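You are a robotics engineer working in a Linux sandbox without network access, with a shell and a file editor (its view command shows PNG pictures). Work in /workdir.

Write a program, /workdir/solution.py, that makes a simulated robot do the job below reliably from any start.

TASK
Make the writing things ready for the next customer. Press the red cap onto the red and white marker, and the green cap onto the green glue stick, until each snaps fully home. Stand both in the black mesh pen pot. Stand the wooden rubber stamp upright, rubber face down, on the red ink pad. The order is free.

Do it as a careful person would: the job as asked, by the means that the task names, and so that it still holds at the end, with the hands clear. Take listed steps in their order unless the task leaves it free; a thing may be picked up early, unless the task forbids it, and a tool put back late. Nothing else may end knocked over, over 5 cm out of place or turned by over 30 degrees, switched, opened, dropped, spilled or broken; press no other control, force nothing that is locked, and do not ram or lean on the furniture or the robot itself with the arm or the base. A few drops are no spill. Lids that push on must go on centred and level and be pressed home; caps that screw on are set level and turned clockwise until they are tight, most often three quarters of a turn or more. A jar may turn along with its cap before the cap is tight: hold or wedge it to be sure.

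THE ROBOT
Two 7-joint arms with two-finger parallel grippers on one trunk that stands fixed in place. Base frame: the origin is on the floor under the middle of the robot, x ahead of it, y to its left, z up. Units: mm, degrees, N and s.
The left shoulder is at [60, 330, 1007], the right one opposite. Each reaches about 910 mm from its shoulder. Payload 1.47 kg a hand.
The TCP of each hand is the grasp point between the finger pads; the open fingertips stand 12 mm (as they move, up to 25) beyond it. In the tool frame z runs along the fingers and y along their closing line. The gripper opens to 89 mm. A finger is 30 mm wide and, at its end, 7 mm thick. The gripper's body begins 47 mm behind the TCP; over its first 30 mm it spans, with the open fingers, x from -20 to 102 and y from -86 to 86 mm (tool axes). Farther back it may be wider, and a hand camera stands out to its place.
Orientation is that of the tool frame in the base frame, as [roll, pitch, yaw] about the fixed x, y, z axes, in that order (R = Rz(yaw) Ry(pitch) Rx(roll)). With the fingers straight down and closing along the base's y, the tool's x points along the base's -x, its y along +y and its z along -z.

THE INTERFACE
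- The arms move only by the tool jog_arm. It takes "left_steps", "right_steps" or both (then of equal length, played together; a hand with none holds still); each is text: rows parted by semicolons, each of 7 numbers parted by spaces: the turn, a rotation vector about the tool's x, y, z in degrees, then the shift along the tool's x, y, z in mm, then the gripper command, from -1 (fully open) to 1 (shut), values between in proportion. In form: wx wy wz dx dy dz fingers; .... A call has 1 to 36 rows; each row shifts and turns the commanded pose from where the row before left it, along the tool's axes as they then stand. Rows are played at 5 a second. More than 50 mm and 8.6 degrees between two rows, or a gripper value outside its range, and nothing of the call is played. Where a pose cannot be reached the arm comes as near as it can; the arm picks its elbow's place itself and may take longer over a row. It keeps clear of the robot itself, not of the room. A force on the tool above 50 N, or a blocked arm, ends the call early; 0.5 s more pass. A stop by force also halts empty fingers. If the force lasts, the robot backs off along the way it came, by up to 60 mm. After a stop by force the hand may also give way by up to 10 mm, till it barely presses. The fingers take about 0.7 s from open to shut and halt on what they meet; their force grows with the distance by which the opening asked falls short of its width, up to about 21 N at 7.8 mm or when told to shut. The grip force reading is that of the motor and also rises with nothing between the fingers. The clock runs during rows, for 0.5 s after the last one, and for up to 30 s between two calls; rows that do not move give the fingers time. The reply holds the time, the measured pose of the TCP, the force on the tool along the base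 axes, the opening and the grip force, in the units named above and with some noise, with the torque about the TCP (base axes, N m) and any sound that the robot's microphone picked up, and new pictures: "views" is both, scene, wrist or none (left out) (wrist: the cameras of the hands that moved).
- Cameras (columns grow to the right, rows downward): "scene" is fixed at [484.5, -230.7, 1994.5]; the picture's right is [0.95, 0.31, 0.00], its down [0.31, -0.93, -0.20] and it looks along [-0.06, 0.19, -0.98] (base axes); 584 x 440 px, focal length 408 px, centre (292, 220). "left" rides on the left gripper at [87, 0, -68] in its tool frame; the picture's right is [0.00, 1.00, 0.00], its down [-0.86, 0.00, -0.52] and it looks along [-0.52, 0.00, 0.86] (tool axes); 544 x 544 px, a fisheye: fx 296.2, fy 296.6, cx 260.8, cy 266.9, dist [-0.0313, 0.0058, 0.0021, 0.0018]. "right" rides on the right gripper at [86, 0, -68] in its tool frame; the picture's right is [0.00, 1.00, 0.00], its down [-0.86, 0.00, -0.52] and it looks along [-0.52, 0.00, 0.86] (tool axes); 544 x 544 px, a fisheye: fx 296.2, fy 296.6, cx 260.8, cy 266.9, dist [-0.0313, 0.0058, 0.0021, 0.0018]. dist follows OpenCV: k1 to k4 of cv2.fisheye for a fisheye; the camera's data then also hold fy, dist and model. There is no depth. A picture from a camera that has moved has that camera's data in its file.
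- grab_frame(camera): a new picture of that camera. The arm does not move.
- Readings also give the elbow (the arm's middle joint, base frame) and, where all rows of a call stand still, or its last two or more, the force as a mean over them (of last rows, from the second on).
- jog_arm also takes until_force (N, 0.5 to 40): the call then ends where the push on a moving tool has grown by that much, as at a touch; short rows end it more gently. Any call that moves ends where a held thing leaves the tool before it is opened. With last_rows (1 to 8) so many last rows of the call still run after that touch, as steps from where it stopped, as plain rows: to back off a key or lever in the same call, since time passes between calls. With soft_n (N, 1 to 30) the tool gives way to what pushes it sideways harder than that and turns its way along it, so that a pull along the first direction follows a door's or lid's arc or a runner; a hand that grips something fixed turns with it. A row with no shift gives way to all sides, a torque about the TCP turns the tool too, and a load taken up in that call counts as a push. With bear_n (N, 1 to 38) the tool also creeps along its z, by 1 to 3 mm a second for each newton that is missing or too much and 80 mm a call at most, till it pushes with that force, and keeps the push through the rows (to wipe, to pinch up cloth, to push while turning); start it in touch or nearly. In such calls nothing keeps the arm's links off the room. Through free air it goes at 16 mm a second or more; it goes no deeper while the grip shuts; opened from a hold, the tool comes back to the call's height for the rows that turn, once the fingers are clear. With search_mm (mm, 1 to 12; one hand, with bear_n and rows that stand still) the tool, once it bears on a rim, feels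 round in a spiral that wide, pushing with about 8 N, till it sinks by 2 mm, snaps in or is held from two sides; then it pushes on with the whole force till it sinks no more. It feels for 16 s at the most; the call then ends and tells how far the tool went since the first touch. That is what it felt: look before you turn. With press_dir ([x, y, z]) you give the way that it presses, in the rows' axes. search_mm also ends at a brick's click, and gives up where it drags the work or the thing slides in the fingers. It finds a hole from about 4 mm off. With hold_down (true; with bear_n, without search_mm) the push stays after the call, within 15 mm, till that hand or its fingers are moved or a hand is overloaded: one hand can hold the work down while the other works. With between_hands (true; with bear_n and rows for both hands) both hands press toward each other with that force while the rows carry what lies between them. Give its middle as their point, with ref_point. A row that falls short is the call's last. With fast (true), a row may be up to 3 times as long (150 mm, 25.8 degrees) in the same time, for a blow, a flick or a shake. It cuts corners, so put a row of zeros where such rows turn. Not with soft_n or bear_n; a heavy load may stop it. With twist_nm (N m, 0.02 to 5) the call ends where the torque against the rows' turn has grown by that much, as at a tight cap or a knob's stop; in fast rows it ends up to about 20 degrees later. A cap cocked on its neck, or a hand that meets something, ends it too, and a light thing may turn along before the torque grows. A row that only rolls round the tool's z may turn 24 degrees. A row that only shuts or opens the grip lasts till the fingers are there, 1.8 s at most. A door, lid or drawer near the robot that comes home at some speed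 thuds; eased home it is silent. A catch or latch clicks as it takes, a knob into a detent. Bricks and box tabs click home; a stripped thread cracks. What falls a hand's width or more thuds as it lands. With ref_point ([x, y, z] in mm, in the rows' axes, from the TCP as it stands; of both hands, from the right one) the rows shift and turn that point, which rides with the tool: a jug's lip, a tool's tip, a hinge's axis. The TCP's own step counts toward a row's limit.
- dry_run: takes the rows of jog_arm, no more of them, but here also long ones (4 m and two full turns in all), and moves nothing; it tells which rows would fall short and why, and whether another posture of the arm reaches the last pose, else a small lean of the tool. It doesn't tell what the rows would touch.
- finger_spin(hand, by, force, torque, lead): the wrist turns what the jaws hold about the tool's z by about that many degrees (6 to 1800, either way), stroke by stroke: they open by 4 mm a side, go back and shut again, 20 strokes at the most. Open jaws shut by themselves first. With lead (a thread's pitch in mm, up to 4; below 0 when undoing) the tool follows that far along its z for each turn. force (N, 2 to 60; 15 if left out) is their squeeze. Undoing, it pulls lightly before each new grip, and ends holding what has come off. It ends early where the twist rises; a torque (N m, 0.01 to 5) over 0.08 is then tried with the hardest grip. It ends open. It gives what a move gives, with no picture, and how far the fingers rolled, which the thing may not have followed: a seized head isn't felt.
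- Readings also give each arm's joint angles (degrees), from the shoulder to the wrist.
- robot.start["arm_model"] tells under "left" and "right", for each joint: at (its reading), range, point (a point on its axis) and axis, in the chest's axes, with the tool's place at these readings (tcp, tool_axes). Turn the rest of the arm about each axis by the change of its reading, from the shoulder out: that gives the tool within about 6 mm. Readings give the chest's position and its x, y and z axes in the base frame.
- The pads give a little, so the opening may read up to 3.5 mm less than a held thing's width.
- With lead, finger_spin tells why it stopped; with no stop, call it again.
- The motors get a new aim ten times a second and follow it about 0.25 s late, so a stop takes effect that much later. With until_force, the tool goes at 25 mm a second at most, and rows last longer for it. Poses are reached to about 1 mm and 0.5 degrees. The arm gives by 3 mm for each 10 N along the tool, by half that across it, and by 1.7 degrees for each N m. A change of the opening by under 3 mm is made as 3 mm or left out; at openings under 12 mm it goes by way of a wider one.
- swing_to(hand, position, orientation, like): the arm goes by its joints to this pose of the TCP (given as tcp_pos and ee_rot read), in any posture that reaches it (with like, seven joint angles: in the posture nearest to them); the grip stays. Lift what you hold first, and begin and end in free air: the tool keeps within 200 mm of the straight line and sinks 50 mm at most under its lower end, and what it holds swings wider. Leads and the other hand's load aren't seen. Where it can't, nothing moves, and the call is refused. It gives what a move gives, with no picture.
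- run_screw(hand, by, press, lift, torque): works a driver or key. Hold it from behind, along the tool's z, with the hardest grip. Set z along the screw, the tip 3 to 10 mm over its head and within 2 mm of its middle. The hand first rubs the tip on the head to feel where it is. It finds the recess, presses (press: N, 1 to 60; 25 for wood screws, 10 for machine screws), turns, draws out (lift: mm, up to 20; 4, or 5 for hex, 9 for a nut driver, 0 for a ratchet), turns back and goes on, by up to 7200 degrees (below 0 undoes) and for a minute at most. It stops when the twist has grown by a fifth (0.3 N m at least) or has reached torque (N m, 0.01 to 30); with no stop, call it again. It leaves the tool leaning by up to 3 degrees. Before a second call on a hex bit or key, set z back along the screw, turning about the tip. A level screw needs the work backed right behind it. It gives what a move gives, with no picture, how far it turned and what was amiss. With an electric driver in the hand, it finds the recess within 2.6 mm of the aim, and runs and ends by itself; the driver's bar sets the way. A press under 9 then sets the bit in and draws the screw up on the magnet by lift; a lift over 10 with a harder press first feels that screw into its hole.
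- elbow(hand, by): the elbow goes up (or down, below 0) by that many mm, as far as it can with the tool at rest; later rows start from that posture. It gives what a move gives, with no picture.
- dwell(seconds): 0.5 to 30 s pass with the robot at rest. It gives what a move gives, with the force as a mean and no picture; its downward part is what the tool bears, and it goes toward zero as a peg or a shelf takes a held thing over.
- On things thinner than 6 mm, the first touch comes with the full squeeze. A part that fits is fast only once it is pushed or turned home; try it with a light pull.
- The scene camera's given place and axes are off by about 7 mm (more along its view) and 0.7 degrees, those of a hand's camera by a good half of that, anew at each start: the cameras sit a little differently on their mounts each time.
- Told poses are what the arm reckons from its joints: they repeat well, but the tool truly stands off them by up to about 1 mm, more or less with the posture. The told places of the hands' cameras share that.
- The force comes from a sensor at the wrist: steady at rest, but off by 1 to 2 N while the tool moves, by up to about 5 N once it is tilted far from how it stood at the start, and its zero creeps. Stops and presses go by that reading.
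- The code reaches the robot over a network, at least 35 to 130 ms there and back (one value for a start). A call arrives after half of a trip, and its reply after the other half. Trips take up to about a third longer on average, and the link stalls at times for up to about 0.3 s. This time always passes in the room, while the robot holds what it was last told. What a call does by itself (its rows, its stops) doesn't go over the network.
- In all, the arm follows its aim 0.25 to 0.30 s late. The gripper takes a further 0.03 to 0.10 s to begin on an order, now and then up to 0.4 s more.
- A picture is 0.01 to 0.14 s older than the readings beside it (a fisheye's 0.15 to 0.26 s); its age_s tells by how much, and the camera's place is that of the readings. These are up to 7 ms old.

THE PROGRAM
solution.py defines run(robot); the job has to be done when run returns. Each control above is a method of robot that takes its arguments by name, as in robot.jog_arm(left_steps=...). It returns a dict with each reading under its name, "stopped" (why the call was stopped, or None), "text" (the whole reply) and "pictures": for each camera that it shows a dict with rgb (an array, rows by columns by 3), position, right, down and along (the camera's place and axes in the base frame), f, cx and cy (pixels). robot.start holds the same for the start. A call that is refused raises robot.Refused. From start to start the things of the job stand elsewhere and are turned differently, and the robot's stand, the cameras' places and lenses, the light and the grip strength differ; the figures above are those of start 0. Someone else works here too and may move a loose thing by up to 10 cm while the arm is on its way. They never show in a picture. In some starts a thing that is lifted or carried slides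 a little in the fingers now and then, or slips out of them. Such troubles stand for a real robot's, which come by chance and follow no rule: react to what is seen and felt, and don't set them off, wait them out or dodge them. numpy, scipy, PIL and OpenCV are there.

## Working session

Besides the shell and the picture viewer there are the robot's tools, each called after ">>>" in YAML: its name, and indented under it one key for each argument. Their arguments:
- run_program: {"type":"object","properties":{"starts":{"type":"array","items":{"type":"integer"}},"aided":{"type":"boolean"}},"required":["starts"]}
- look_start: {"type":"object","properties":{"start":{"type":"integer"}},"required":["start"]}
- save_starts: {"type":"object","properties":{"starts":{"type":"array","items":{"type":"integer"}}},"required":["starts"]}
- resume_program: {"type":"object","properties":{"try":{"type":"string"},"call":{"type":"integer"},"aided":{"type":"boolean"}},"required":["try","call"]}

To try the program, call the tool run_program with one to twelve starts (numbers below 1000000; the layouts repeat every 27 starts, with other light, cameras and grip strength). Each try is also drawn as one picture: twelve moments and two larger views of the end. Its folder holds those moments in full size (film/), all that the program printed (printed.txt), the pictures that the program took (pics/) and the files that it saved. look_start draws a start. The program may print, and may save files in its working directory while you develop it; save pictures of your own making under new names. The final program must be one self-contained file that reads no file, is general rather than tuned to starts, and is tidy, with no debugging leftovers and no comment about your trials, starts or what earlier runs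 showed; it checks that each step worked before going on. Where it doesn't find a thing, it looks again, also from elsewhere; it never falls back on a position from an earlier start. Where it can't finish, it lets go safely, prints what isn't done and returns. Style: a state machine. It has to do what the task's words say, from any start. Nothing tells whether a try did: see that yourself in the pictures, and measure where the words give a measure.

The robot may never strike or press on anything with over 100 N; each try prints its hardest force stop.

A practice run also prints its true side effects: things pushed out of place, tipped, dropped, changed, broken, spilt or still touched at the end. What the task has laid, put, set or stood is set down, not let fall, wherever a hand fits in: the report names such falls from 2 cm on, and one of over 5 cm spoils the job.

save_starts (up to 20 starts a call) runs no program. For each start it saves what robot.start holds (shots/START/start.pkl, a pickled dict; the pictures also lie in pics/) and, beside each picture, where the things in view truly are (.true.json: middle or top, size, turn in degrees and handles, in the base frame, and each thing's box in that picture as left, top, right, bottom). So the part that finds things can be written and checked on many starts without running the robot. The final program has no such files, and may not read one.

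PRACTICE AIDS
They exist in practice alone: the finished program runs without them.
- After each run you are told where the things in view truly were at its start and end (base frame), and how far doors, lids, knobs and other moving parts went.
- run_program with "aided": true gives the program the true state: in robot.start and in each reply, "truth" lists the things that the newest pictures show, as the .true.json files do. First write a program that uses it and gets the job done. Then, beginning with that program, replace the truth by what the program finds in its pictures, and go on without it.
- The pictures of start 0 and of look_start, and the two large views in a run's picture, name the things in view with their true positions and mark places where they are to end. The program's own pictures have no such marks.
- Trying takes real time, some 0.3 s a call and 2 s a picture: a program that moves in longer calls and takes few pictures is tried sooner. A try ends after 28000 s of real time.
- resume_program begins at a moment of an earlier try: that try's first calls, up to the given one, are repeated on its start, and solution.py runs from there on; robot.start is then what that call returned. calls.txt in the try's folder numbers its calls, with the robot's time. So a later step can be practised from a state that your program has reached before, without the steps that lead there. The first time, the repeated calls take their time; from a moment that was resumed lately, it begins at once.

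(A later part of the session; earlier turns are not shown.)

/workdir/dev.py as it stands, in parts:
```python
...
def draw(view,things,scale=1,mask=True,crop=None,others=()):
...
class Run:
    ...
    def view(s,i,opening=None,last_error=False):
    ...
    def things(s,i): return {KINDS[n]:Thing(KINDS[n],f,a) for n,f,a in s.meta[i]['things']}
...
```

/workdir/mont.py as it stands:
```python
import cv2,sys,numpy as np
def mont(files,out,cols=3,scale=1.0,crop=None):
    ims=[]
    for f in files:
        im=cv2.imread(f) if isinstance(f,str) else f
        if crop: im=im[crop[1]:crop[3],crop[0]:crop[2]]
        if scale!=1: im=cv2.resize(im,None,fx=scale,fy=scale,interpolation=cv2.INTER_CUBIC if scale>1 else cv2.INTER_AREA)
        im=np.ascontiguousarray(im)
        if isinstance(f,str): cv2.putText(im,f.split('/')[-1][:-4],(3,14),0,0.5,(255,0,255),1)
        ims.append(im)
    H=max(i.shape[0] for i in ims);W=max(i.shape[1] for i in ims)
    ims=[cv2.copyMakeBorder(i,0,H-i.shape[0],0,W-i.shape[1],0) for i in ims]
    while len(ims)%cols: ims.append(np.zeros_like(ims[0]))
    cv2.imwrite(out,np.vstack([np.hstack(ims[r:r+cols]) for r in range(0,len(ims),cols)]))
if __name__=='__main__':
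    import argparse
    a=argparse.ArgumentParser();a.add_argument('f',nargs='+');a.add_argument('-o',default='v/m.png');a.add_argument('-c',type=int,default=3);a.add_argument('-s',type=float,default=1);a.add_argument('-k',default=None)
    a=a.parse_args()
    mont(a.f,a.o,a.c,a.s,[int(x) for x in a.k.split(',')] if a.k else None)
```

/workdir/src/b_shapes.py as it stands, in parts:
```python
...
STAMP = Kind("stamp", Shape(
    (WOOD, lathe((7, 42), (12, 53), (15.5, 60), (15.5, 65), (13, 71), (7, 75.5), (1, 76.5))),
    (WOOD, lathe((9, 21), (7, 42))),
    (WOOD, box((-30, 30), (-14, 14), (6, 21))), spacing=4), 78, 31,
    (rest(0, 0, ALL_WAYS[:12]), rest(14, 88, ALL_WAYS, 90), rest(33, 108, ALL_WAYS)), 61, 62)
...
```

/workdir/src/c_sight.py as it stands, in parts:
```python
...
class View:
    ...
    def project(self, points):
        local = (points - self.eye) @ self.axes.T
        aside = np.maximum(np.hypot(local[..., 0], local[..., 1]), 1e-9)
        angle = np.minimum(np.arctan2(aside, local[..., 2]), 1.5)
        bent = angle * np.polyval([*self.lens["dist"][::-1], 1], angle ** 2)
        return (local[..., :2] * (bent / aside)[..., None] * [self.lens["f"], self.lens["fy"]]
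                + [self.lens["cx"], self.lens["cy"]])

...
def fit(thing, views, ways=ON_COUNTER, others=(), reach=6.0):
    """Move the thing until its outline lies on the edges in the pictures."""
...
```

```bash
cd /workdir; cat src/c_sight.py; cat dev.py
```

```text
# --------------------------------------------------------------------------
# Sight
# --------------------------------------------------------------------------

def ramp(values, zero, one):
    return np.clip((values - zero) / (one - zero), 0, 1)


class View:
    """A hand camera's picture, with its colours sorted and the gripper masked out."""

    def __init__(self, picture, tool, opening, mount_error):
        self.lens = {key: picture[key] for key in ("f", "fy", "cx", "cy", "dist")}
        self.tool, self.opening = tool, opening
        self.eye = np.array(picture["position"], float) + tool[1] @ mount_error
        self.axes = np.array([picture[key] for key in ("right", "down", "along")], float)
        self.open = self._mask(picture["rgb"])
        rgb = cv2.GaussianBlur(picture["rgb"].astype(np.float32), (0, 0), 0.7)
        sample = rgb[self.open > 0][::7]
        bright = sample.min(axis=1)
        rgb /= np.median(sample[bright >= np.percentile(bright, 70)], axis=0)
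        hue, chroma, value = cv2.split(cv2.cvtColor(rgb, cv2.COLOR_RGB2HSV))
        chroma = chroma * value
        vivid = chroma / (value + 0.08)
        self.rgb = np.uint8(np.clip(rgb * 200, 0, 255))
        self.tints = np.uint8(255 * np.dstack([
            ramp(abs(wrap(hue + 3)), 20, 12) * ramp(vivid, 0.20, 0.40),
            ramp(abs(wrap(hue - 138)), 26, 16) * ramp(vivid, 0.14, 0.30),
            ramp(abs(wrap(hue - 29)), 15, 9) * ramp(vivid, 0.22, 0.36),
            ramp(value, 0.70, 0.45) * ramp(chroma, 0.16, 0.10)]))
        rough = cv2.morphologyEx(cv2.GaussianBlur(value, (0, 0), 1), cv2.MORPH_GRADIENT, np.ones((5, 5)))
        self.plain = (value > 0.72) & (chroma < 0.07) & (rough < 0.07) & (self.open > 0)

    def _mask(self, rgb):
        """Where the picture shows the room."""
        rows, columns = np.indices(rgb.shape[:2])
        mask = np.uint8(np.hypot(columns - self.lens["cx"], rows - self.lens["cy"]) < 300)
        at, axes = self.tool
        for corners in gripper_blocks(self.opening):
            between = np.vstack([corners[:, None] + k * (corners - corners[:, None])
                                 for k in (0, 0.25, 0.5)]).reshape(-1, 3)
            hull = cv2.convexHull(np.int32(self.project(between @ axes.T + at).round()))
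            cv2.fillConvexPoly(mask, hull, 0)
        return cv2.erode(mask, np.ones((5, 5), np.uint8), borderValue=0)

    def unmasked(self):
        """The same picture, for what lies on or between the fingers."""
        view = copy.copy(self)
        view.open = np.ones_like(self.open)
        return view

    def turned(self, rotvec):
        """The same picture, had the camera been turned about the TCP (in the tool's axes)."""
        view, (at, axes) = copy.copy(self), self.tool
        spin = turn(axes @ rotvec)
        view.eye, view.axes = at + spin @ (self.eye - at), self.axes @ spin.T
        return view

    def project(self, points):
        local = (points - self.eye) @ self.axes.T
        aside = np.maximum(np.hypot(local[..., 0], local[..., 1]), 1e-9)
        angle = np.minimum(np.arctan2(aside, local[..., 2]), 1.5)
        bent = angle * np.polyval([*self.lens["dist"][::-1], 1], angle ** 2)
        return (local[..., :2] * (bent / aside)[..., None] * [self.lens["f"], self.lens["fy"]]
                + [self.lens["cx"], self.lens["cy"]])

    @staticmethod
    def read(image, pixels):
        """The image's values at these pixels (nearest ones; those outside take the border's)."""
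        columns = np.clip(np.rint(pixels[..., 0]).astype(int), 0, image.shape[1] - 1)
        rows = np.clip(np.rint(pixels[..., 1]).astype(int), 0, image.shape[0] - 1)
        return image[rows, columns]

    def sees(self, points):
        return self.read(self.open, self.project(points)) > 0

    def outline(self, thing, others=()):
        """The thing's outline in this picture, less what other things hide."""
        points, outward, colours, lengths = thing.kind.shape.outline(thing.local(self.eye))
        points, outward = thing.placed(points), outward @ thing.axes.T
        free = np.ones(len(points), bool)
        for other in others:
            if other.kind is not POT:
                entries = other.kind.shape.entries(other.local(self.eye), other.local(points))
                free &= entries.min(axis=0) > 1
        points, outward = points[free], outward[free]
        pixels = self.project(points)
        step = self.project(points + 0.1 * outward) - pixels
        scale = np.linalg.norm(step, axis=1) * 10
        return Outline(points, outward, colours[free], lengths[free], pixels, unit(step), scale)

    def evidence(self, line, shifts=np.zeros((1, 2)), slack=0.0):
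        """How well the colours bear out an outline at each shift (0 to 1), and what part is in view."""
        pixels = line.pixels + shifts[:, None]
        inner, outer = pixels - (line.probes + slack) * line.normals, pixels + (line.probes + slack + 1.5) * line.normals
        weights = line.lengths * (self.read(self.open, inner) > 0)

        def mean(values, which, prior):
            return ((values * weights[:, which]).sum(axis=1) + prior) / (weights[:, which].sum(axis=1) + 1)

        tinted, white = line.colours < WHITE, line.colours == WHITE
        each = slice(None), np.arange(tinted.sum()), line.colours[tinted]
        fall = (self.read(self.tints, inner[:, tinted])[each].astype(float)
                - self.read(self.tints, outer[:, tinted])[each])
        stain = self.read(self.tints, (inner - line.normals)[:, white])[..., :BLACK].max(axis=2) / 255
        return (mean(ramp(fall, 0, 160), tinted, 0) * mean(1 - stain, white, 1) ** 2,
                weights[:, tinted].sum(axis=1) / (line.lengths[tinted].sum() + 1e-6))

    def pale_edges(self, line):
        """The lengths of the uncoloured outline that show as an edge, and that are in view."""
        pixels = line.pixels + np.array([-2, 0, 2])[:, None, None] * line.normals
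        inner, outer = pixels - line.probes * line.normals, pixels + (line.probes + 1.5) * line.normals
        step = abs(self.read(self.rgb, inner)[..., 1].astype(float) - self.read(self.rgb, outer)[..., 1])
        weights = line.lengths * line.scale * (line.colours >= WHITE) * self.read(self.open, inner[1])
        return weights @ ramp(step.max(axis=0), 5, 15), weights.sum()

    def change(self, earlier, thing):
        """What part of a held thing's colour has come or gone since an earlier picture."""
        inside = np.zeros_like(self.open)
        for corners in thing.kind.shape.corners:
            cv2.fillConvexPoly(inside, cv2.convexHull(np.int32(self.project(thing.placed(corners)))), 1)
        inside = cv2.erode(inside, np.ones((7, 7), np.uint8))
        now, then = (view.tints[..., thing.kind.shape.colours[0]] * inside for view in (self, earlier))
        changed = ndimage.binary_opening(cv2.absdiff(now, then) > 200, np.ones((3, 3)))
        return changed.sum() / (np.sum(then > 128) + 500)

    def edge_offsets(self, line, reach):
        """How far outside each outline point the true edge lies (pixels), and how sure that is."""
        steps = np.arange(-reach - 3, reach + 3.1, 0.5)
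        across = np.float32(line.pixels[:, None] + steps[:, None] * line.normals[:, None])
        each = np.arange(len(across))
        tint = cv2.remap(self.tints, across, None, cv2.INTER_LINEAR)[each, :, np.minimum(line.colours, BLACK)] / 255
        fall = -ndimage.gaussian_filter1d(tint, 1.5, order=1, axis=1)[:, 6:-6]
        best = np.argmax(fall * np.exp(-(steps[6:-6] / reach) ** 2), axis=1)
        around = best[:, None] + np.arange(13)
        rgb = cv2.remap(self.rgb, across, None, cv2.INTER_LINEAR)[each[:, None], around].astype(float)
        contrast = rgb[:, 2:4].mean(axis=1) - rgb[:, -3:].mean(axis=1)
        share = np.einsum("ijk,ik->ij", rgb - rgb[:, -3:].mean(axis=1, keepdims=True), contrast)
        share = np.clip(share / (np.sum(contrast ** 2, axis=1, keepdims=True) + 1), 0, 1)
        offsets = steps[best + 3] + 0.5 * (share[:, 3:].sum(axis=1) - 0.5)
        return offsets, ramp(fall[each, best], 0.03, 0.12) * (line.colours < WHITE)


class Outline(namedtuple("Outline", "points outward colours lengths pixels normals scale")):
    """Points on an outline, in space and in a picture; scale is in pixels a millimetre."""

    @property
    def probes(self):
        """How far from the outline the colours are read, in pixels."""
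        return np.maximum(1.3 * self.scale[:, None], 1)

    @property
    def size(self):
        """The length of its coloured stretches in pixels."""
        return float(np.sum(self.lengths * self.scale * (self.colours < WHITE)))


def freedoms(shifts=(), turns=()):
    """Rows of (shift, turn): the ways in which a fit may move a thing, each by its usual amount."""
    return np.array([[*s, 0, 0, 0] for s in shifts] + [[0, 0, 0, *t] for t in turns], float)


ON_COUNTER = freedoms([(15, 0, 0), (0, 15, 0)], [(0, 0, 15)])
SLIDING = freedoms([(0.5, 0, 0), (0, 0.5, 0), (0, 0, 6)])
NUDGES = np.array(list(itertools.product((0, -1.5, 1.5), repeat=2)))
TILE = 16
MOUNT_PLAY = 0.15
MOUTH_DARK = 62.0


def edge_equations(view, thing, others, pivot, window):
    """How a shift and a turn about the pivot move each outline point, where its edge lies, and a weight."""
    line = view.outline(thing, others)
    if not line.size:
        return np.zeros((0, 6)), np.zeros(0), np.zeros(0)
    offsets, sure = view.edge_offsets(line, np.ceil(window))
    sure = sure * view.read(view.open, line.pixels - 2 * line.normals)
    twist = np.radians(np.cross(line.points - pivot, line.outward))
    weights = sure * np.minimum(line.lengths * line.scale / 5, 1) / (1 + (3 * offsets / window) ** 2)
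    return np.hstack([line.outward, twist]) * line.scale[:, None], offsets, weights


def refine(amounts, equations):
    """The least-squares step for these equations, with the amounts drawn towards zero."""
    normal = sum((rows.T @ (weights[:, None] * rows) for rows, _, weights in equations), np.eye(len(amounts)))
    right = sum((rows.T @ (weights * offsets) for rows, offsets, weights in equations), -amounts)
    return amounts + np.linalg.solve(normal, right)


def fit(thing, views, ways=ON_COUNTER, others=(), reach=6.0):
    """Move the thing until its outline lies on the edges in the pictures."""
    amounts, moved = np.zeros(len(ways)), thing
    for window in np.geomspace(reach, 2.0, 8):
        equations = [edge_equations(view, moved, others, moved.anchor, window) for view in views]
        amounts = refine(amounts, [(rows @ ways.T, *rest) for rows, *rest in equations])
        moved = thing.moved(amounts @ ways[:, :3], amounts @ ways[:, 3:], thing.anchor)
    return moved


def align(views_of_cameras, things):
    """The small turn of each camera with which all pictures agree on where these things are."""
    amounts = np.zeros((len(views_of_cameras) + len(things), 3))
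    for window in np.geomspace(10, 3, 8):
        moved = [thing.moved(part @ ON_COUNTER[:, :3], part @ ON_COUNTER[:, 3:], thing.anchor)
                 for thing, part in zip(things, amounts[len(views_of_cameras):])]
        equations = []
        for c, views in enumerate(views_of_cameras):
            for view, (t, thing) in itertools.product(views, enumerate(moved)):
                (at, axes), others = view.tool, moved[:t] + moved[t + 1:]
                rows, *rest = edge_equations(view.turned(MOUNT_PLAY * amounts[c]), thing, others, thing.anchor, window)
                twist = rows[:, 3:] + np.radians(np.cross(thing.anchor - at, rows[:, :3]))
                joint = np.zeros((len(rows), *amounts.shape))
                joint[:, c], joint[:, len(views_of_cameras) + t] = -MOUNT_PLAY * twist @ axes, rows @ ON_COUNTER.T
                equations.append((joint.reshape(-1, amounts.size), *rest))
        amounts = refine(amounts.ravel(), equations).reshape(-1, 3)
    return MOUNT_PLAY * amounts[:len(views_of_cameras)]


def match(thing, views, others=()):
    """How well the pictures bear a thing out, from 0 to 1; None if they don't show its place."""
    total = weight = 0.0
    for view in views:
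        line = view.outline(thing, others)
        if line.size > 10:
            score, seen = view.evidence(line, NUDGES if len(views) > 1 else NUDGES[:1])
            best = np.argmax(score * (seen > 0.35))
            share = (seen[best] > 0.35) * seen[best] * line.size
            total, weight = total + share * score[best], weight + share
    return total / weight if weight else None


def solidity(thing, views, others):
    """How far a thing's pale body shows in the pictures and has room to be there, from 0 to 1."""
    if any(other.contains(thing.surface).mean() > 0.05 for other in others if other.kind is not POT):
        return 0.0
    shown, length = np.sum([view.pale_edges(view.outline(thing, others)) for view in views], axis=0)
    return ramp((shown + 20) / (length + 20), 0.3, 0.8)


def best_of(things, views, others=()):
    """The best match among these things, and that thing."""
    return max(((match(thing, views, others) or 0.0, thing) for thing in things), key=itemgetter(0))


def grid(area, spacing):
    """Points on the counter in an area (x0, x1, y0, y1)."""
    xs, ys = np.meshgrid(np.arange(*area[:2], spacing), np.arange(*area[2:], spacing), indexing="ij")
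    return np.dstack([xs, ys, np.full(xs.shape, COUNTER)])


def around(point, radius):
    return point[0] - radius, point[0] + radius, point[1] - radius, point[1] + radius


def search(kind, views, area, rests=None, others=()):
    """The best match of a thing anywhere in an area of the counter, and the thing there."""
    cells = grid(area, 3.0)
    spread = [cv2.dilate(view.tints[..., kind.shape.colours[0]], np.ones((7, 7))) for view in views]
    guesses = []
    for poses in rests or kind.rests:
        things = [Thing(kind, height * UP, axes) for height, axes in poses]
        anchors = cells + things[0].anchor[2] * UP
        pixels = [view.project(anchors) for view in views]
        seen = np.array([view.read(view.open, p) for view, p in zip(views, pixels)]) > 0
        tinted = np.array([View.read(tint, p) for tint, p in zip(spread, pixels)]) > 128
        votes = np.sum(seen & tinted, axis=0)
        likely = (votes >= 2) & (votes >= 0.4 * seen.sum(axis=0))
        for other in others:
            likely[likely] &= (other.kind is POT) | ~other.contains(anchors[likely])
        found = []
        for i, j in np.unique(np.argwhere(likely) // TILE, axis=0):
            tile = np.s_[max(i * TILE - 1, 0):(i + 1) * TILE + 1, max(j * TILE - 1, 0):(j + 1) * TILE + 1]
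            found.append(best_in_tile(things, views, anchors[tile], likely[tile]))
        guesses += [fit(thing, views, others=others) for _, thing in sorted(found, key=itemgetter(0))[-8:]]
    return max((((match(thing, views, others) or 0.0) * solidity(thing, views, others), thing)
                for thing in guesses), key=itemgetter(0), default=(0.0, None))


def best_in_tile(things, views, anchors, likely):
    """Try each of these poses with its anchor in each likely cell of a small tile."""
    middle = anchors[likely].mean(axis=0)
    views = [view for view in views if view.sees(middle)]
    shifts = [view.project(anchors[likely]) - view.project(middle) for view in views]
    best = (0.0, things[0].moved(middle - things[0].anchor))
    for thing in things:
        thing = thing.moved(middle - thing.anchor)
        total, weight = np.zeros(likely.shape), 1e-6
        for view, shift in zip(views, shifts):
            line = view.outline(thing)
            if not line.size:
                continue
            scores = np.zeros(likely.shape)
            scores[likely] = view.evidence(line, shift, max(0.0, np.mean(line.scale) - 1))[0]
            total += line.size * (scores + ndimage.maximum_filter(scores, 3)) / 2
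            weight += line.size
        cell = np.unravel_index(np.argmax(total), total.shape)
        if total[cell] / weight > best[0]:
            best = (total[cell] / weight, thing.moved(anchors[cell] - middle))
    return best


def mouth_first(cap, views):
    """The cap with its foot at its open end, which looks dark."""
    darkness = []
    for end in (cap, cap.reversed()):
        values = [view.read(view.rgb, view.project(end.foot)).max() for view in views
                  if view.sees(end.foot) and unit(end.foot - view.eye) @ end.axes[:, 2] > 0.4]
        darkness.append(MOUTH_DARK - np.median(values) if values else 0.0)
    return cap.reversed() if darkness[1] > darkness[0] else cap


class Camera:
    """A hand's camera. It sits a little shifted and turned on its mount; the open fingers show the shift."""

    def __init__(self, arm):
        self.arm = arm
        self.error, self.certainty = np.zeros(3), 0.36
        self.twist = np.zeros(3)

    def shoot(self):
        arm = self.arm
        arm.reply = arm.robot.dwell(seconds=0.5)
        shot = arm.robot.grab_frame(camera=arm.side)["pictures"][arm.side], arm.frame, arm.opening
        if arm.opening > WIDE_OPEN - 2:
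            self._calibrate(View(*shot, np.zeros(3)).unmasked())
        return shot

    def view(self, shot=None):
        return View(*(shot or self.shoot()), self.error).turned(self.twist)

    def _calibrate(self, view):
        at, axes = view.tool
        fingers = Thing(FINGERS, at, axes)
        for reach in (40, 5):
            fingers = fit(fingers, [view], freedoms(5 * axes.T), reach=reach)
        offsets, sure = view.edge_offsets(view.outline(fingers), 2)
        certainty = np.mean(sure * (abs(offsets) < 1))
        if certainty > self.certainty:
            self.error, self.certainty = (at - fingers.foot) @ axes, certainty
import glob,logs,sys
for f in sorted(glob.glob('/workdir/src/*.py')): exec(compile(open(f).read(),f,'exec'))
from mont import mont
np.set_printoptions(precision=2,suppress=True,linewidth=200)
def mkview(l,err=np.zeros(3)):
    r=l['last']; s=l['cam']
    tool=(np.array(r[s+'_tcp_pos'],float),Rotation.from_euler('xyz',r[s+'_ee_rot'],degrees=True).as_matrix())
    return View(l['pic'],tool,r[s+'_grip_width'],err)
TN={'marker':MARKER.stick,'glue stick':GLUE.stick,'marker cap':MARKER.cap,'glue stick cap':GLUE.cap,'rubber stamp':STAMP,'ink pad':PAD,'pen pot':POT}
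def truething(t):
    k=TN[t['name']]; R=Rotation.from_euler('xyz',[-t['tilt'] if t['tilt']>3 else 0,0,t['yaw']+(180 if t['tilt']>3 else 0)],degrees=True).as_matrix()
    th=Thing(k,np.array(t['centre'])-R[:,2]*k.length/2,R)
    if t['tilt']<3 and abs(th.foot[2]-910)<1.1: th.foot[2]=910
    return th
def draw(view,things,scale=1,mask=True,crop=None,others=()):
    im=view.rgb[:,:,::-1].copy()
    if mask: im[(view.open==0)&(cv2.dilate(view.open,np.ones((3,3)))>0)]=(255,255,0)
    o=np.zeros(2)
    if crop is not None:
        c=np.clip(np.int32(crop[0]),crop[1],544-crop[1]); o=c-crop[1]; im=im[o[1]:o[1]+2*crop[1],o[0]:o[0]+2*crop[1]]
    im=cv2.resize(im,None,fx=scale,fy=scale,interpolation=cv2.INTER_CUBIC)
    for t in things:
        ln=view.outline(t,[x for x in others if x is not t])
        for p,c in zip(ln.pixels,ln.colours):
            q=(p-o+0.5)*scale-0.5; cv2.circle(im,(int(round(q[0])),int(round(q[1]))),1 if scale>1.5 else 0,(255,0,255) if c<WHITE else (255,128,0),-1)
    return im
def fingercal(ls):
    out=[]
    for l in ls:
        v=mkview(l).unmasked(); t=Thing(FINGERS,*v.tool); ways=freedoms(5*v.tool[1].T)
        for reach in (40,5): t=fit(t,[v],ways,reach=reach)
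        ln=v.outline(t); off,sure=v.edge_offsets(ln,2); q=np.mean(sure*(abs(off)<1))
        out.append((q,(v.tool[0]-t.foot)@v.tool[1]))
    return out
def calrun(L):
    return {s:max(fingercal([l for l in L if l['cam']==s and l['tag']=='survey']),key=lambda c:c[0])[1] for s in ('left','right')}
VERBOSE=[0]
def trace(*a):
    if VERBOSE[0]: print('   ',*[f"<{x.kind} {x.middle} lean={x.lean:.0f}>" if isinstance(x,Thing) else (round(x,2) if isinstance(x,float) else x) for x in a])
import json,pickle,os
KINDS={k.name:k for k in (PAD,STAMP,POT,*[k for p in PENS for k in (p.stick,p.cap,p.capped)])}
class Run:
    def __init__(s,name):
        s.dir=f'/workdir/runs/{name}'
        s.files=sorted([f for f in glob.glob(s.dir+'/pics/*.png') if not os.path.basename(f).startswith('000_')],key=lambda f:int(os.path.basename(f).split('_')[0]))
        s.meta=pickle.load(open(s.dir+'/shots.pkl','rb')) if os.path.exists(s.dir+'/shots.pkl') else None
    def pic(s,i):
        p=json.load(open(s.files[i][:-4]+'.json')); p['rgb']=cv2.imread(s.files[i])[:,:,::-1].copy(); return p
    def view(s,i,opening=None,last_error=False):
        if s.meta:
            m=s.meta[i]; err=[x for x in s.meta if x['side']==m['side']][-1]['error'] if last_error else m['error']
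            return View(s.pic(i),m['tool'],m['opening'],err)
        side=s.files[i].split('_')[-1][:-4]; n=int(s.dir.split('start')[-1]); st=pickle.load(open(f'/workdir/shots/{n}/start.pkl','rb'))
        p0=st['pictures'][side]; R0=Rotation.from_euler('xyz',st[side+'_ee_rot'],degrees=True).as_matrix(); A0=np.array([p0[k] for k in ('right','down','along')])
        p=s.pic(i); A=np.array([p[k] for k in ('right','down','along')]); R=A.T@(A0@R0); at=np.array(p['position'])-R@(R0.T@(np.array(p0['position'])-st[side+'_tcp_pos']))
        c=pickle.load(open('/workdir/cal012.pkl','rb')); c=c.get(n) or c.get(f'012_start{n}')
        return View(p,(at,R),opening or 88.7,c[side])
    def things(s,i): return {KINDS[n]:Thing(KINDS[n],f,a) for n,f,a in s.meta[i]['things']}
    def held(s,i):
        h=s.meta[i]['held']; return h and Thing(KINDS[h[0]],h[1],h[2]).carried_to(*s.meta[i]['tool'])
```

```bash
cd /workdir; cat runs/016_start29/out.txt | cut -c1-220 | tail -n +300 | grep -v "   pic \|options\|camera"; ls runs/016_start29; ls runs/016_start29/film
```

```text
   found 0.94 <capped marker mid=[570.   86.7 981.5] lean=0 dir=-6>
   found 0.84 <capped glue stick mid=[596.8  72.4 962.5] lean=0 dir=-2>
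CHOOSE t=852 right ([ 400. -430. 1250.] az=-15 tilt=31)
   plan cost=99 right stamp->None upend=True take=([ 732.8 -469.5  937.1] az=55 tilt=60) put=([ 607.3 -378.7  977.4] az=-94 tilt=-28) 1
TAKE t=852 right ([ 400. -430. 1250.] az=-15 tilt=31)
   refit stamp 0.54 [-0.7 -1.8  0. ]
PRINT Starting over from a fresh look: the hand met something on its way to the stamp.
RECOVER t=875 right ([ 732.2 -471.4  944.5] az=55 tilt=60)
SURVEY t=880 right ([ 732.2 -471.4 1100. ] az=55 tilt=60)
   found 0.85 <pen pot mid=[588.2  77.4 959. ] lean=0 dir=-2>
   found 0.74 <ink pad mid=[709.8 -61.9 917. ] lean=0 dir=-11>
   found 0.63 <stamp mid=[ 748.7 -448.1  925.4] lean=88 dir=-127>
   found 0.97 <capped marker mid=[569.8  86.2 981.5] lean=0 dir=3>
   found 0.82 <capped glue stick mid=[596.9  72.3 962.5] lean=0 dir=1>
CHOOSE t=926 right ([ 400. -430. 1250.] az=-15 tilt=31)
   plan cost=93 right stamp->None upend=True take=([ 731.3 -471.   939.6] az=53 tilt=45) put=([ 452.3 -171.   978.6] az=22 tilt=-43) 1
TAKE t=926 right ([ 400. -430. 1250.] az=-15 tilt=31)
   refit stamp 0.62 [ 0.2 -1.1  0. ]
CARRY t=952 right ([ 732.2 -472.7  989.6] az=55 tilt=45)
PRINT Starting over from a fresh look: the right arm stopped: stopped in row 6 (right hand): the held thing left the tool; the commanded pose is now the measured one.
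RECOVER t=954 right ([ 685.  -421.7 1050.5] az=49 tilt=30)
SURVEY t=957 right ([ 685.  -421.7 1100. ] az=49 tilt=30)
   found 0.88 <pen pot mid=[587.8  77.1 959. ] lean=0 dir=6>
   found 0.75 <ink pad mid=[709.2 -62.  917. ] lean=0 dir=-11>
   found 0.65 <stamp mid=[ 786.8 -467.7  925.4] lean=88 dir=-9>
   found 0.98 <capped marker mid=[570.   86.4 981.5] lean=0 dir=18>
   found 0.87 <capped glue stick mid=[596.9  71.9 962.5] lean=0 dir=3>
CHOOSE t=1003 right ([ 400. -430. 1250.] az=-15 tilt=31)
   plan cost=92 right stamp->None upend=False take=([ 804.3 -471.1  939.7] az=-9 tilt=20) put=([ 530.4 -158.8  939.4] az=108 tilt=20) 1
TAKE t=1003 right ([ 400. -430. 1250.] az=-15 tilt=31)
   refit stamp 0.80 [0.  0.5 0. ]
CARRY t=1034 right ([ 804.3 -471.1  989.7] az=-11 tilt=20)
   change stamp 0.06 31.20
   load 0.49 [0.9 0.7 0.5]
SET_DOWN t=1044 right ([ 529.7 -159.8  970.7] az=108 tilt=20)
   touch True 0.77 [0.1 0.4 1.6]
   refit stamp 0.75 [ 0.8 -1.9  0. ]
CHOOSE t=1051 right ([ 529.7 -159.8  988.7] az=108 tilt=20)
   plan cost=37 left stamp->None upend=True take=([ 527.7 -150.2  939.4] az=-72 tilt=45) put=([ 523.3 -172.2  978.6] az=-197 tilt=-43) 5
TAKE t=1059 left ([ 400.  430. 1250.] az=15 tilt=31)
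PRINT Starting over from a fresh look: the left arm fell short.
RECOVER t=1065 left ([ 523.3 -150.5 1107.5] az=-72 tilt=46)
SURVEY t=1067 left ([ 523.3 -150.5 1107.5] az=-72 tilt=46)
   found 0.88 <pen pot mid=[588.3  77.  959. ] lean=0 dir=-2>
   found 0.76 <ink pad mid=[709.5 -62.3 917. ] lean=0 dir=-11>
   found 0.73 <stamp mid=[ 535.3 -177.2  925.4] lean=88 dir=108>
   found 0.96 <capped marker mid=[570.1  86.8 981.5] lean=0 dir=11>
   found 0.86 <capped glue stick mid=[597.1  72.6 962.5] lean=0 dir=8>
CHOOSE t=1116 left ([ 400.  430. 1250.] az=15 tilt=31)
   plan cost=38 left stamp->None upend=True take=([ 526.9 -150.9  937.1] az=-72 tilt=60) put=([ 515.4 -165.8  977.4] az=72 tilt=-28) 1
TAKE t=1116 left ([ 400.  430. 1250.] az=15 tilt=31)
   refit stamp 0.71 [0.1 1.4 0. ]
CARRY t=1142 left ([ 527.1 -149.6  987.1] az=-72 tilt=60)
   change stamp 0.01 31.20
SET_DOWN t=1152 left ([ 515.3 -165.9 1009.2] az=72 tilt=-28)
   touch True -1.78 [-0.9  0.5  0.5]
   refit stamp 0.76 [-1.1 -1.3  0. ]
CHOOSE t=1163 left ([ 474.8 -121.7 1100. ] az=72 tilt=0)
   plan cost=18 right stamp->ink pad upend=False take=([ 508.6 -178.1  982.7] az=19 tilt=12) put=([707.4 -62.9 996.7] az=22 tilt=12) 1
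TAKE t=1169 right ([ 400. -430. 1250.] az=-15 tilt=31)
   refit stamp 0.85 [0.9 0.2 0. ]
CARRY t=1188 right ([ 509.4 -178.  1032.7] az=19 tilt=12)
   change stamp 0.00 31.20
   refit ink pad 0.57 [ 0.6 -0.   0. ]
SET_DOWN t=1194 right ([ 707.8  -63.  1050.8] az=22 tilt=12)
   touch True 0.10 [-0.1  0.1  0.5]
   refit stamp 0.87 [1.7 0.5 0. ]
CHOOSE t=1203 right ([ 707.8  -63.  1046.8] az=22 tilt=12)
SURVEY t=1203 right ([ 707.8  -63.  1046.8] az=22 tilt=12)
   found 0.84 <pen pot mid=[588.2  77.3 959. ] lean=0 dir=4>
   found 0.68 <ink pad mid=[709.5 -61.8 917. ] lean=0 dir=-11>
   found 0.72 <stamp mid=[709.9 -61.2 963. ] lean=0 dir=164>
   found 0.96 <capped marker mid=[569.8  86.1 981.5] lean=0 dir=7>
   found 0.84 <capped glue stick mid=[596.9  72.3 962.5] lean=0 dir=-3>
CHOOSE t=1250 right ([ 400. -430. 1250.] az=-15 tilt=31)
REPORT t=1250 right ([ 400. -430. 1250.] az=-15 tilt=31)
PRINT The writing things are ready.
calls.txt
film
film.png
out.txt
pics
printed.txt
shots.pkl
solution.py
00_0s.png
01_38s.png
02_98s.png
03_140s.png
04_207s.png
05_291s.png
06_402s.png
07_569s.png
08_790s.png
09_932s.png
10_1094s.png
11_1250s.png
```

View /workdir/runs/016_start29/film.png

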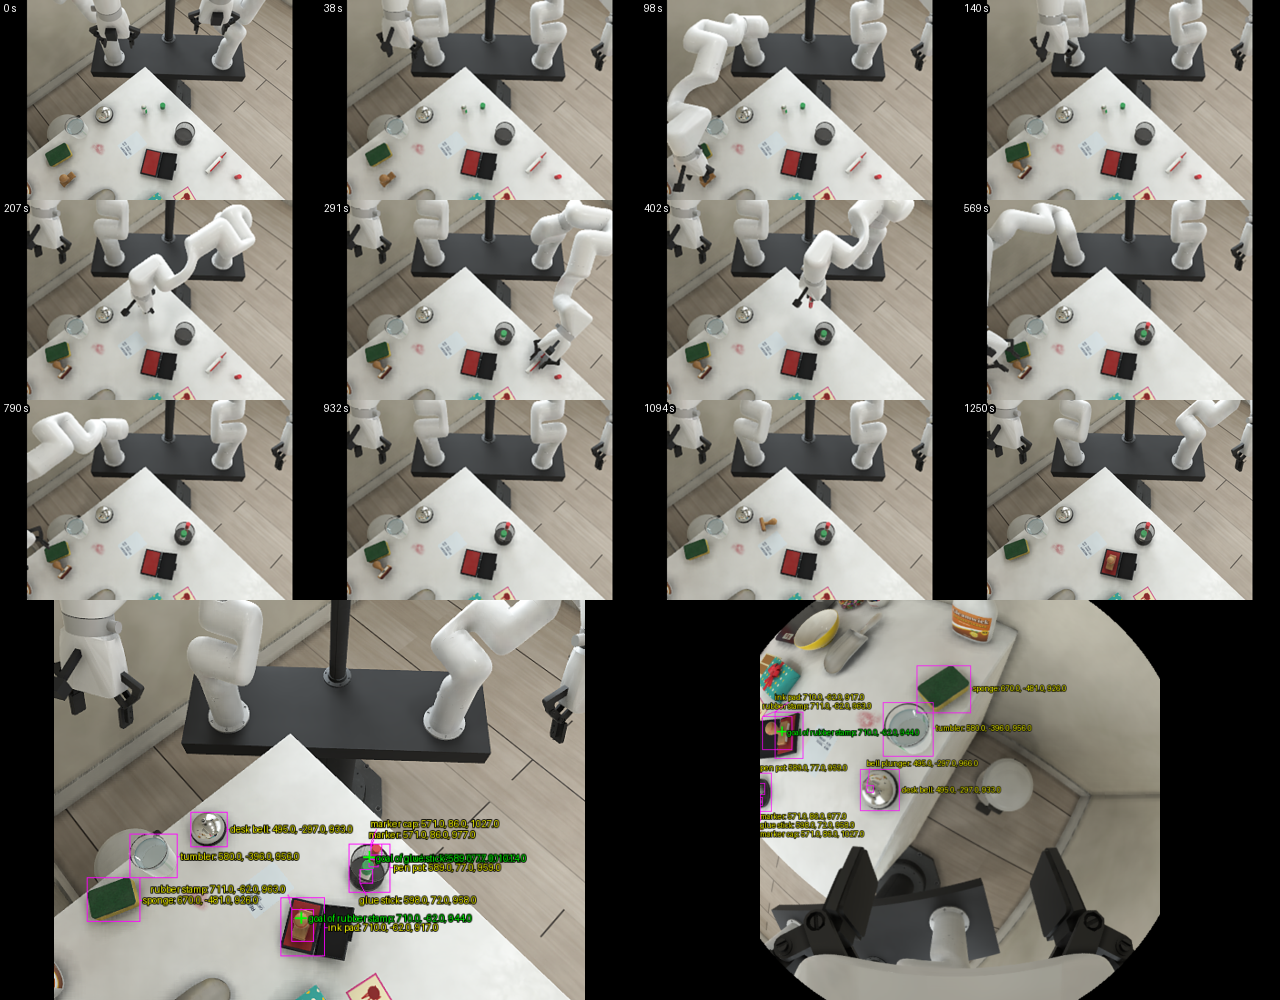

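```bash
cd /workdir; cat > t.py <<'EOF'
from dev import *
R=Run('016_start29')
ims=[]
for i in (46,47,50,51,61,15):
    v=R.view(i); th=R.things(51)
    c=v.project(th[STAMP].middle)
    ims.append(draw(v,[th[STAMP]],scale=2,crop=(c,110)))
cv2.imwrite('v/m.png',np.vstack([np.hstack(ims[:3]),np.hstack(ims[3:])]))
EOF
python3 t.py; cat runs/016_start29/printed.txt | tail -40
```

```text
Starting over from a fresh look: the right arm stopped: stopped in row 4 (right hand): the held thing left the tool; the commanded pose is now the measured one.
Starting over from a fresh look: the hand met something on its way to the stamp.
Starting over from a fresh look: the hand met something on its way to the stamp.
Starting over from a fresh look: the hand met something on its way to the stamp.
Starting over from a fresh look: the hand met something on its way to the stamp.
Starting over from a fresh look: the hand met something on its way to the stamp.
Starting over from a fresh look: the hand met something on its way to the stamp.
Starting over from a fresh look: the right arm stopped: stopped in row 6 (right hand): the held thing left the tool; the commanded pose is now the measured one.
Starting over from a fresh look: the left arm fell short.
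The writing things are ready.
```

View /workdir/v/m.png

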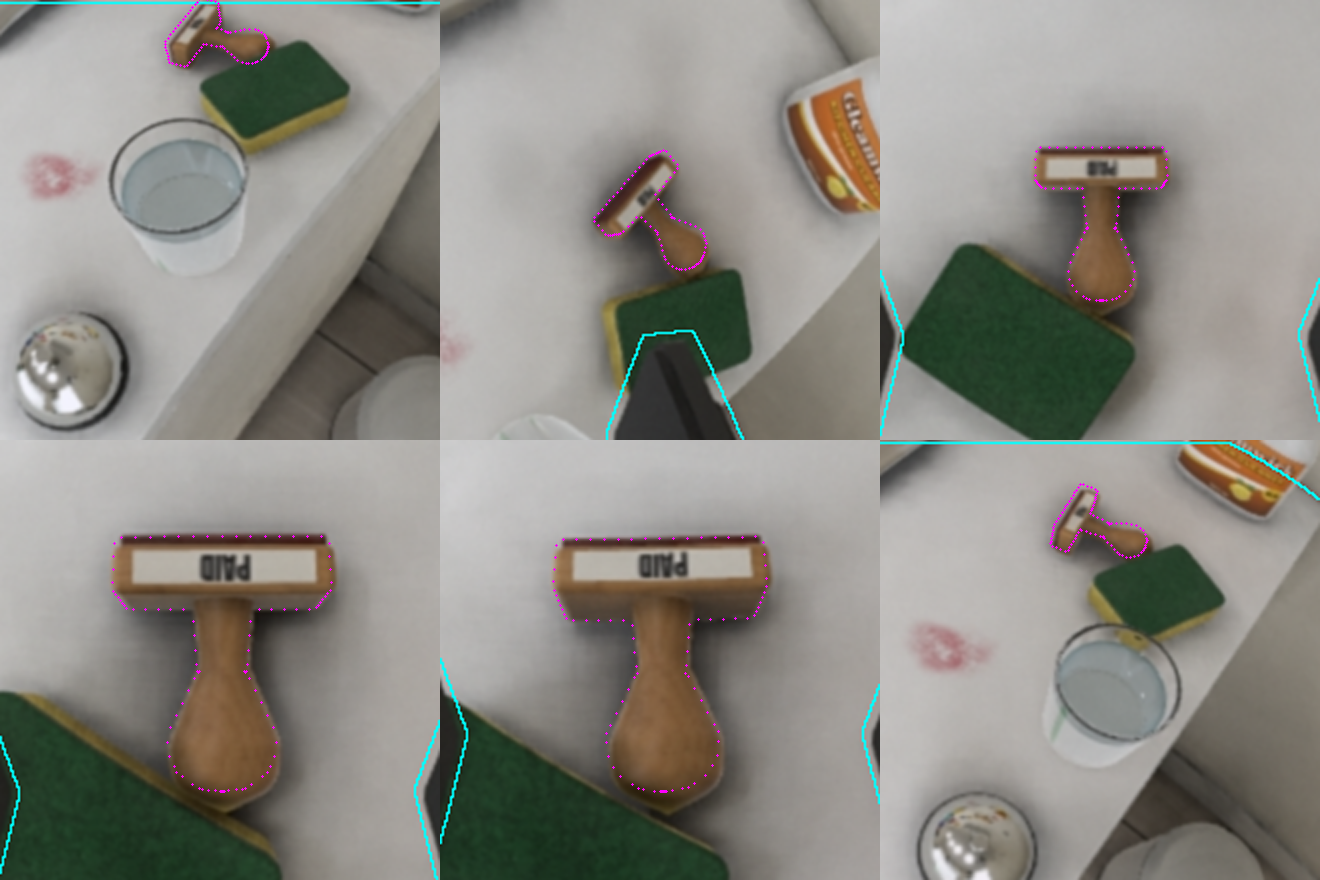

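```bash
cd /workdir; grep -n "TAKE t=1003\|TAKE t=1116\|TAKE t=1169\|TAKE t=1059" -A4 runs/016_start29/out.txt | grep "pic\|TAKE"; cat > t.py <<'EOF'
from dev import *
R=Run('016_start29')
ims=[]
import sys
for i in (9,11,12,13,16,17):
    v=R.view(i); th=R.things(20 if i>10 else 9)
    c=v.project(th[STAMP].middle)
    ims.append(draw(v,[th[STAMP]],scale=2,crop=(c,110)))
cv2.imwrite('v/m.png',np.vstack([np.hstack(ims[:3]),np.hstack(ims[3:])]))
EOF
python3 t.py; grep -rh -A8 '"rubber stamp"' shots/0/pics/*scene*.true.json shots/0/*.true.json 2>/dev/null | head -30
```

```text
368:TAKE t=1003 right ([ 400. -430. 1250.] az=-15 tilt=31)
369-   pic 121 right
370-   pic 122 right
372-   pic 123 right
383:TAKE t=1059 left ([ 400.  430. 1250.] az=15 tilt=31)
387-   pic 126 left
409:TAKE t=1116 left ([ 400.  430. 1250.] az=15 tilt=31)
410-   pic 134 left
411-   pic 135 left
413-   pic 136 left
423:TAKE t=1169 right ([ 400. -430. 1250.] az=-15 tilt=31)
424-   pic 139 right
425-   pic 140 right
427-   pic 141 right
{"time_s": 0.0, "things": [{"name": "marker", "centre": [437.0, 100.0, 919.0], "size": [18.0, 18.0, 127.0], "yaw": -90.0, "tilt": 90, "foot_top_z": [909.0, 929.0], "box": [295, 175, 340, 193]}, {"name": "pen pot", "centre": [534.0, -28.0, 959.0], "size": [80.0, 80.0, 98.0], "yaw": 27.0, "tilt": 0, "foot_top_z": [910.0, 1008.0], "box": [322, 215, 358, 253]}, {"name": "glue stick", "centre": [392.0, -68.0, 954.0], "size": [25.0, 25.0, 89.0], "yaw": -23.0, "tilt": 0, "foot_top_z": [910.0, 999.0], "box": [277, 227, 287, 241]}, {"name": "rubber stamp", "centre": [779.0, -328.0, 949.0], "size": [62.0, 32.0, 78.0], "yaw": 176.0, "tilt": 0, "foot_top_z": [910.0, 988.0], "handles": [[779.0, -328.0, 971.0]], "box": [384, 370, 412, 392]}, {"name": "ink pad", "centre": [572.0, -282.0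, 917.0], "size": [110.0, 72.0, 14.0], "yaw": 165.0, "tilt": 0, "foot_top_z": [910.0, 924.0], "box": [298, 312, 349, 361]}, {"name": "marker cap", "centre": [420.0, 200.0, 932.0], "size": [18.0, 18.0, 45.0], "yaw": -90.0, "tilt": 0, "foot_top_z": [910.0, 955.0], "box": [319, 141, 326, 153]}, {"name": "glue stick cap", "centre": [430.0, -250.0, 925.0], "size": [25.0, 25.0, 31.0], "yaw": -90.0, "tilt": 0, "foot_top_z": [910.0, 941.0], "box": [269, 301, 280, 311]}]}
```

View /workdir/v/m.png

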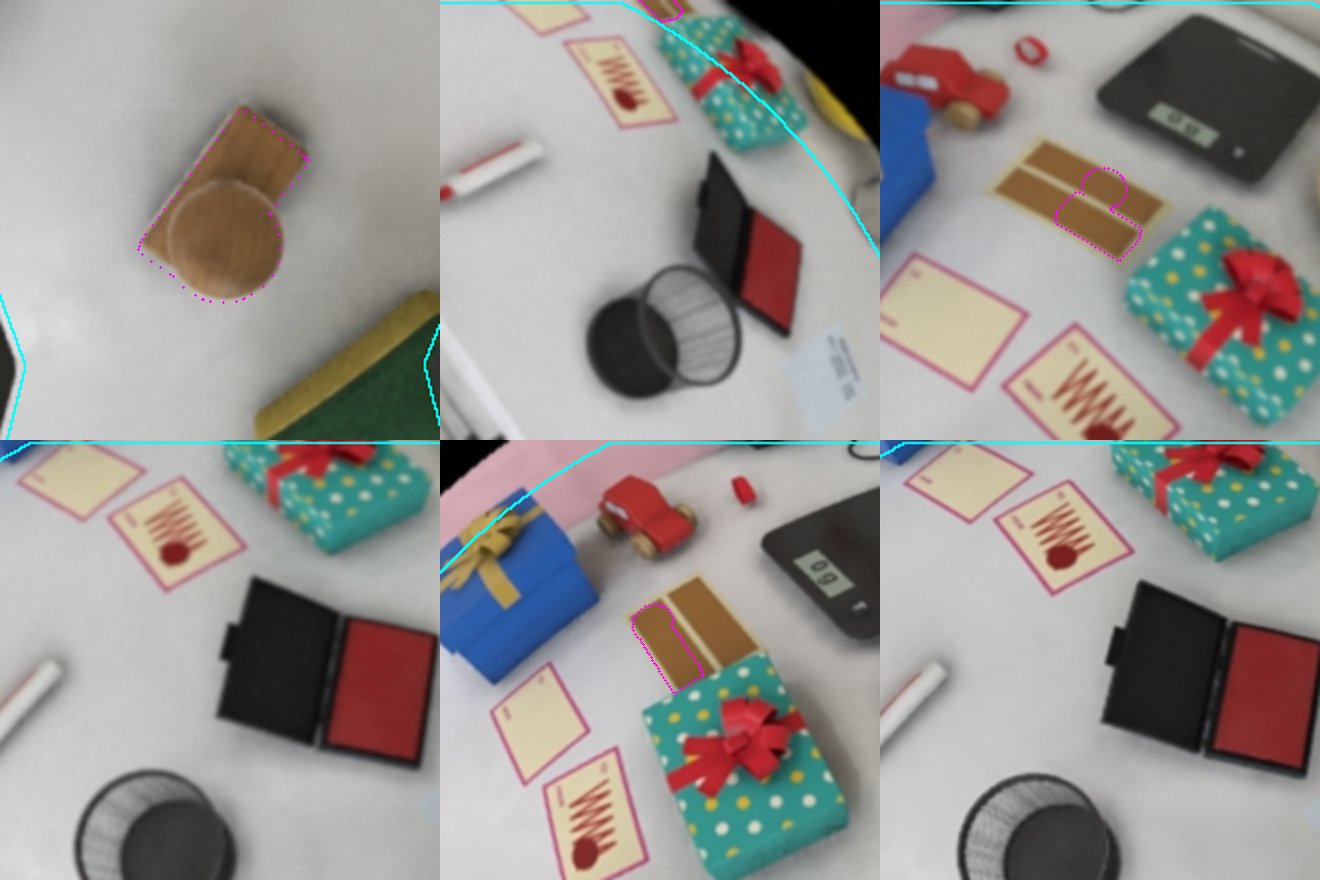

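```bash
cd /workdir; cat > t.py <<'EOF'
from dev import *
R=Run('016_start29')
ims=[]
import sys
for i,j in ((121,122),(122,122),(134,135),(135,135),(139,140),(140,140)):
    v=R.view(i); th=fit(R.things(j)[STAMP],[R.view(j),R.view(j-1)])
    c=v.project(th.middle)
    ims.append(draw(v,[th],scale=3,crop=(c,75)))
cv2.imwrite('v/m.png',np.vstack([np.hstack(ims[:3]),np.hstack(ims[3:])]))
EOF
python3 t.py
```

```text
(no output)
```

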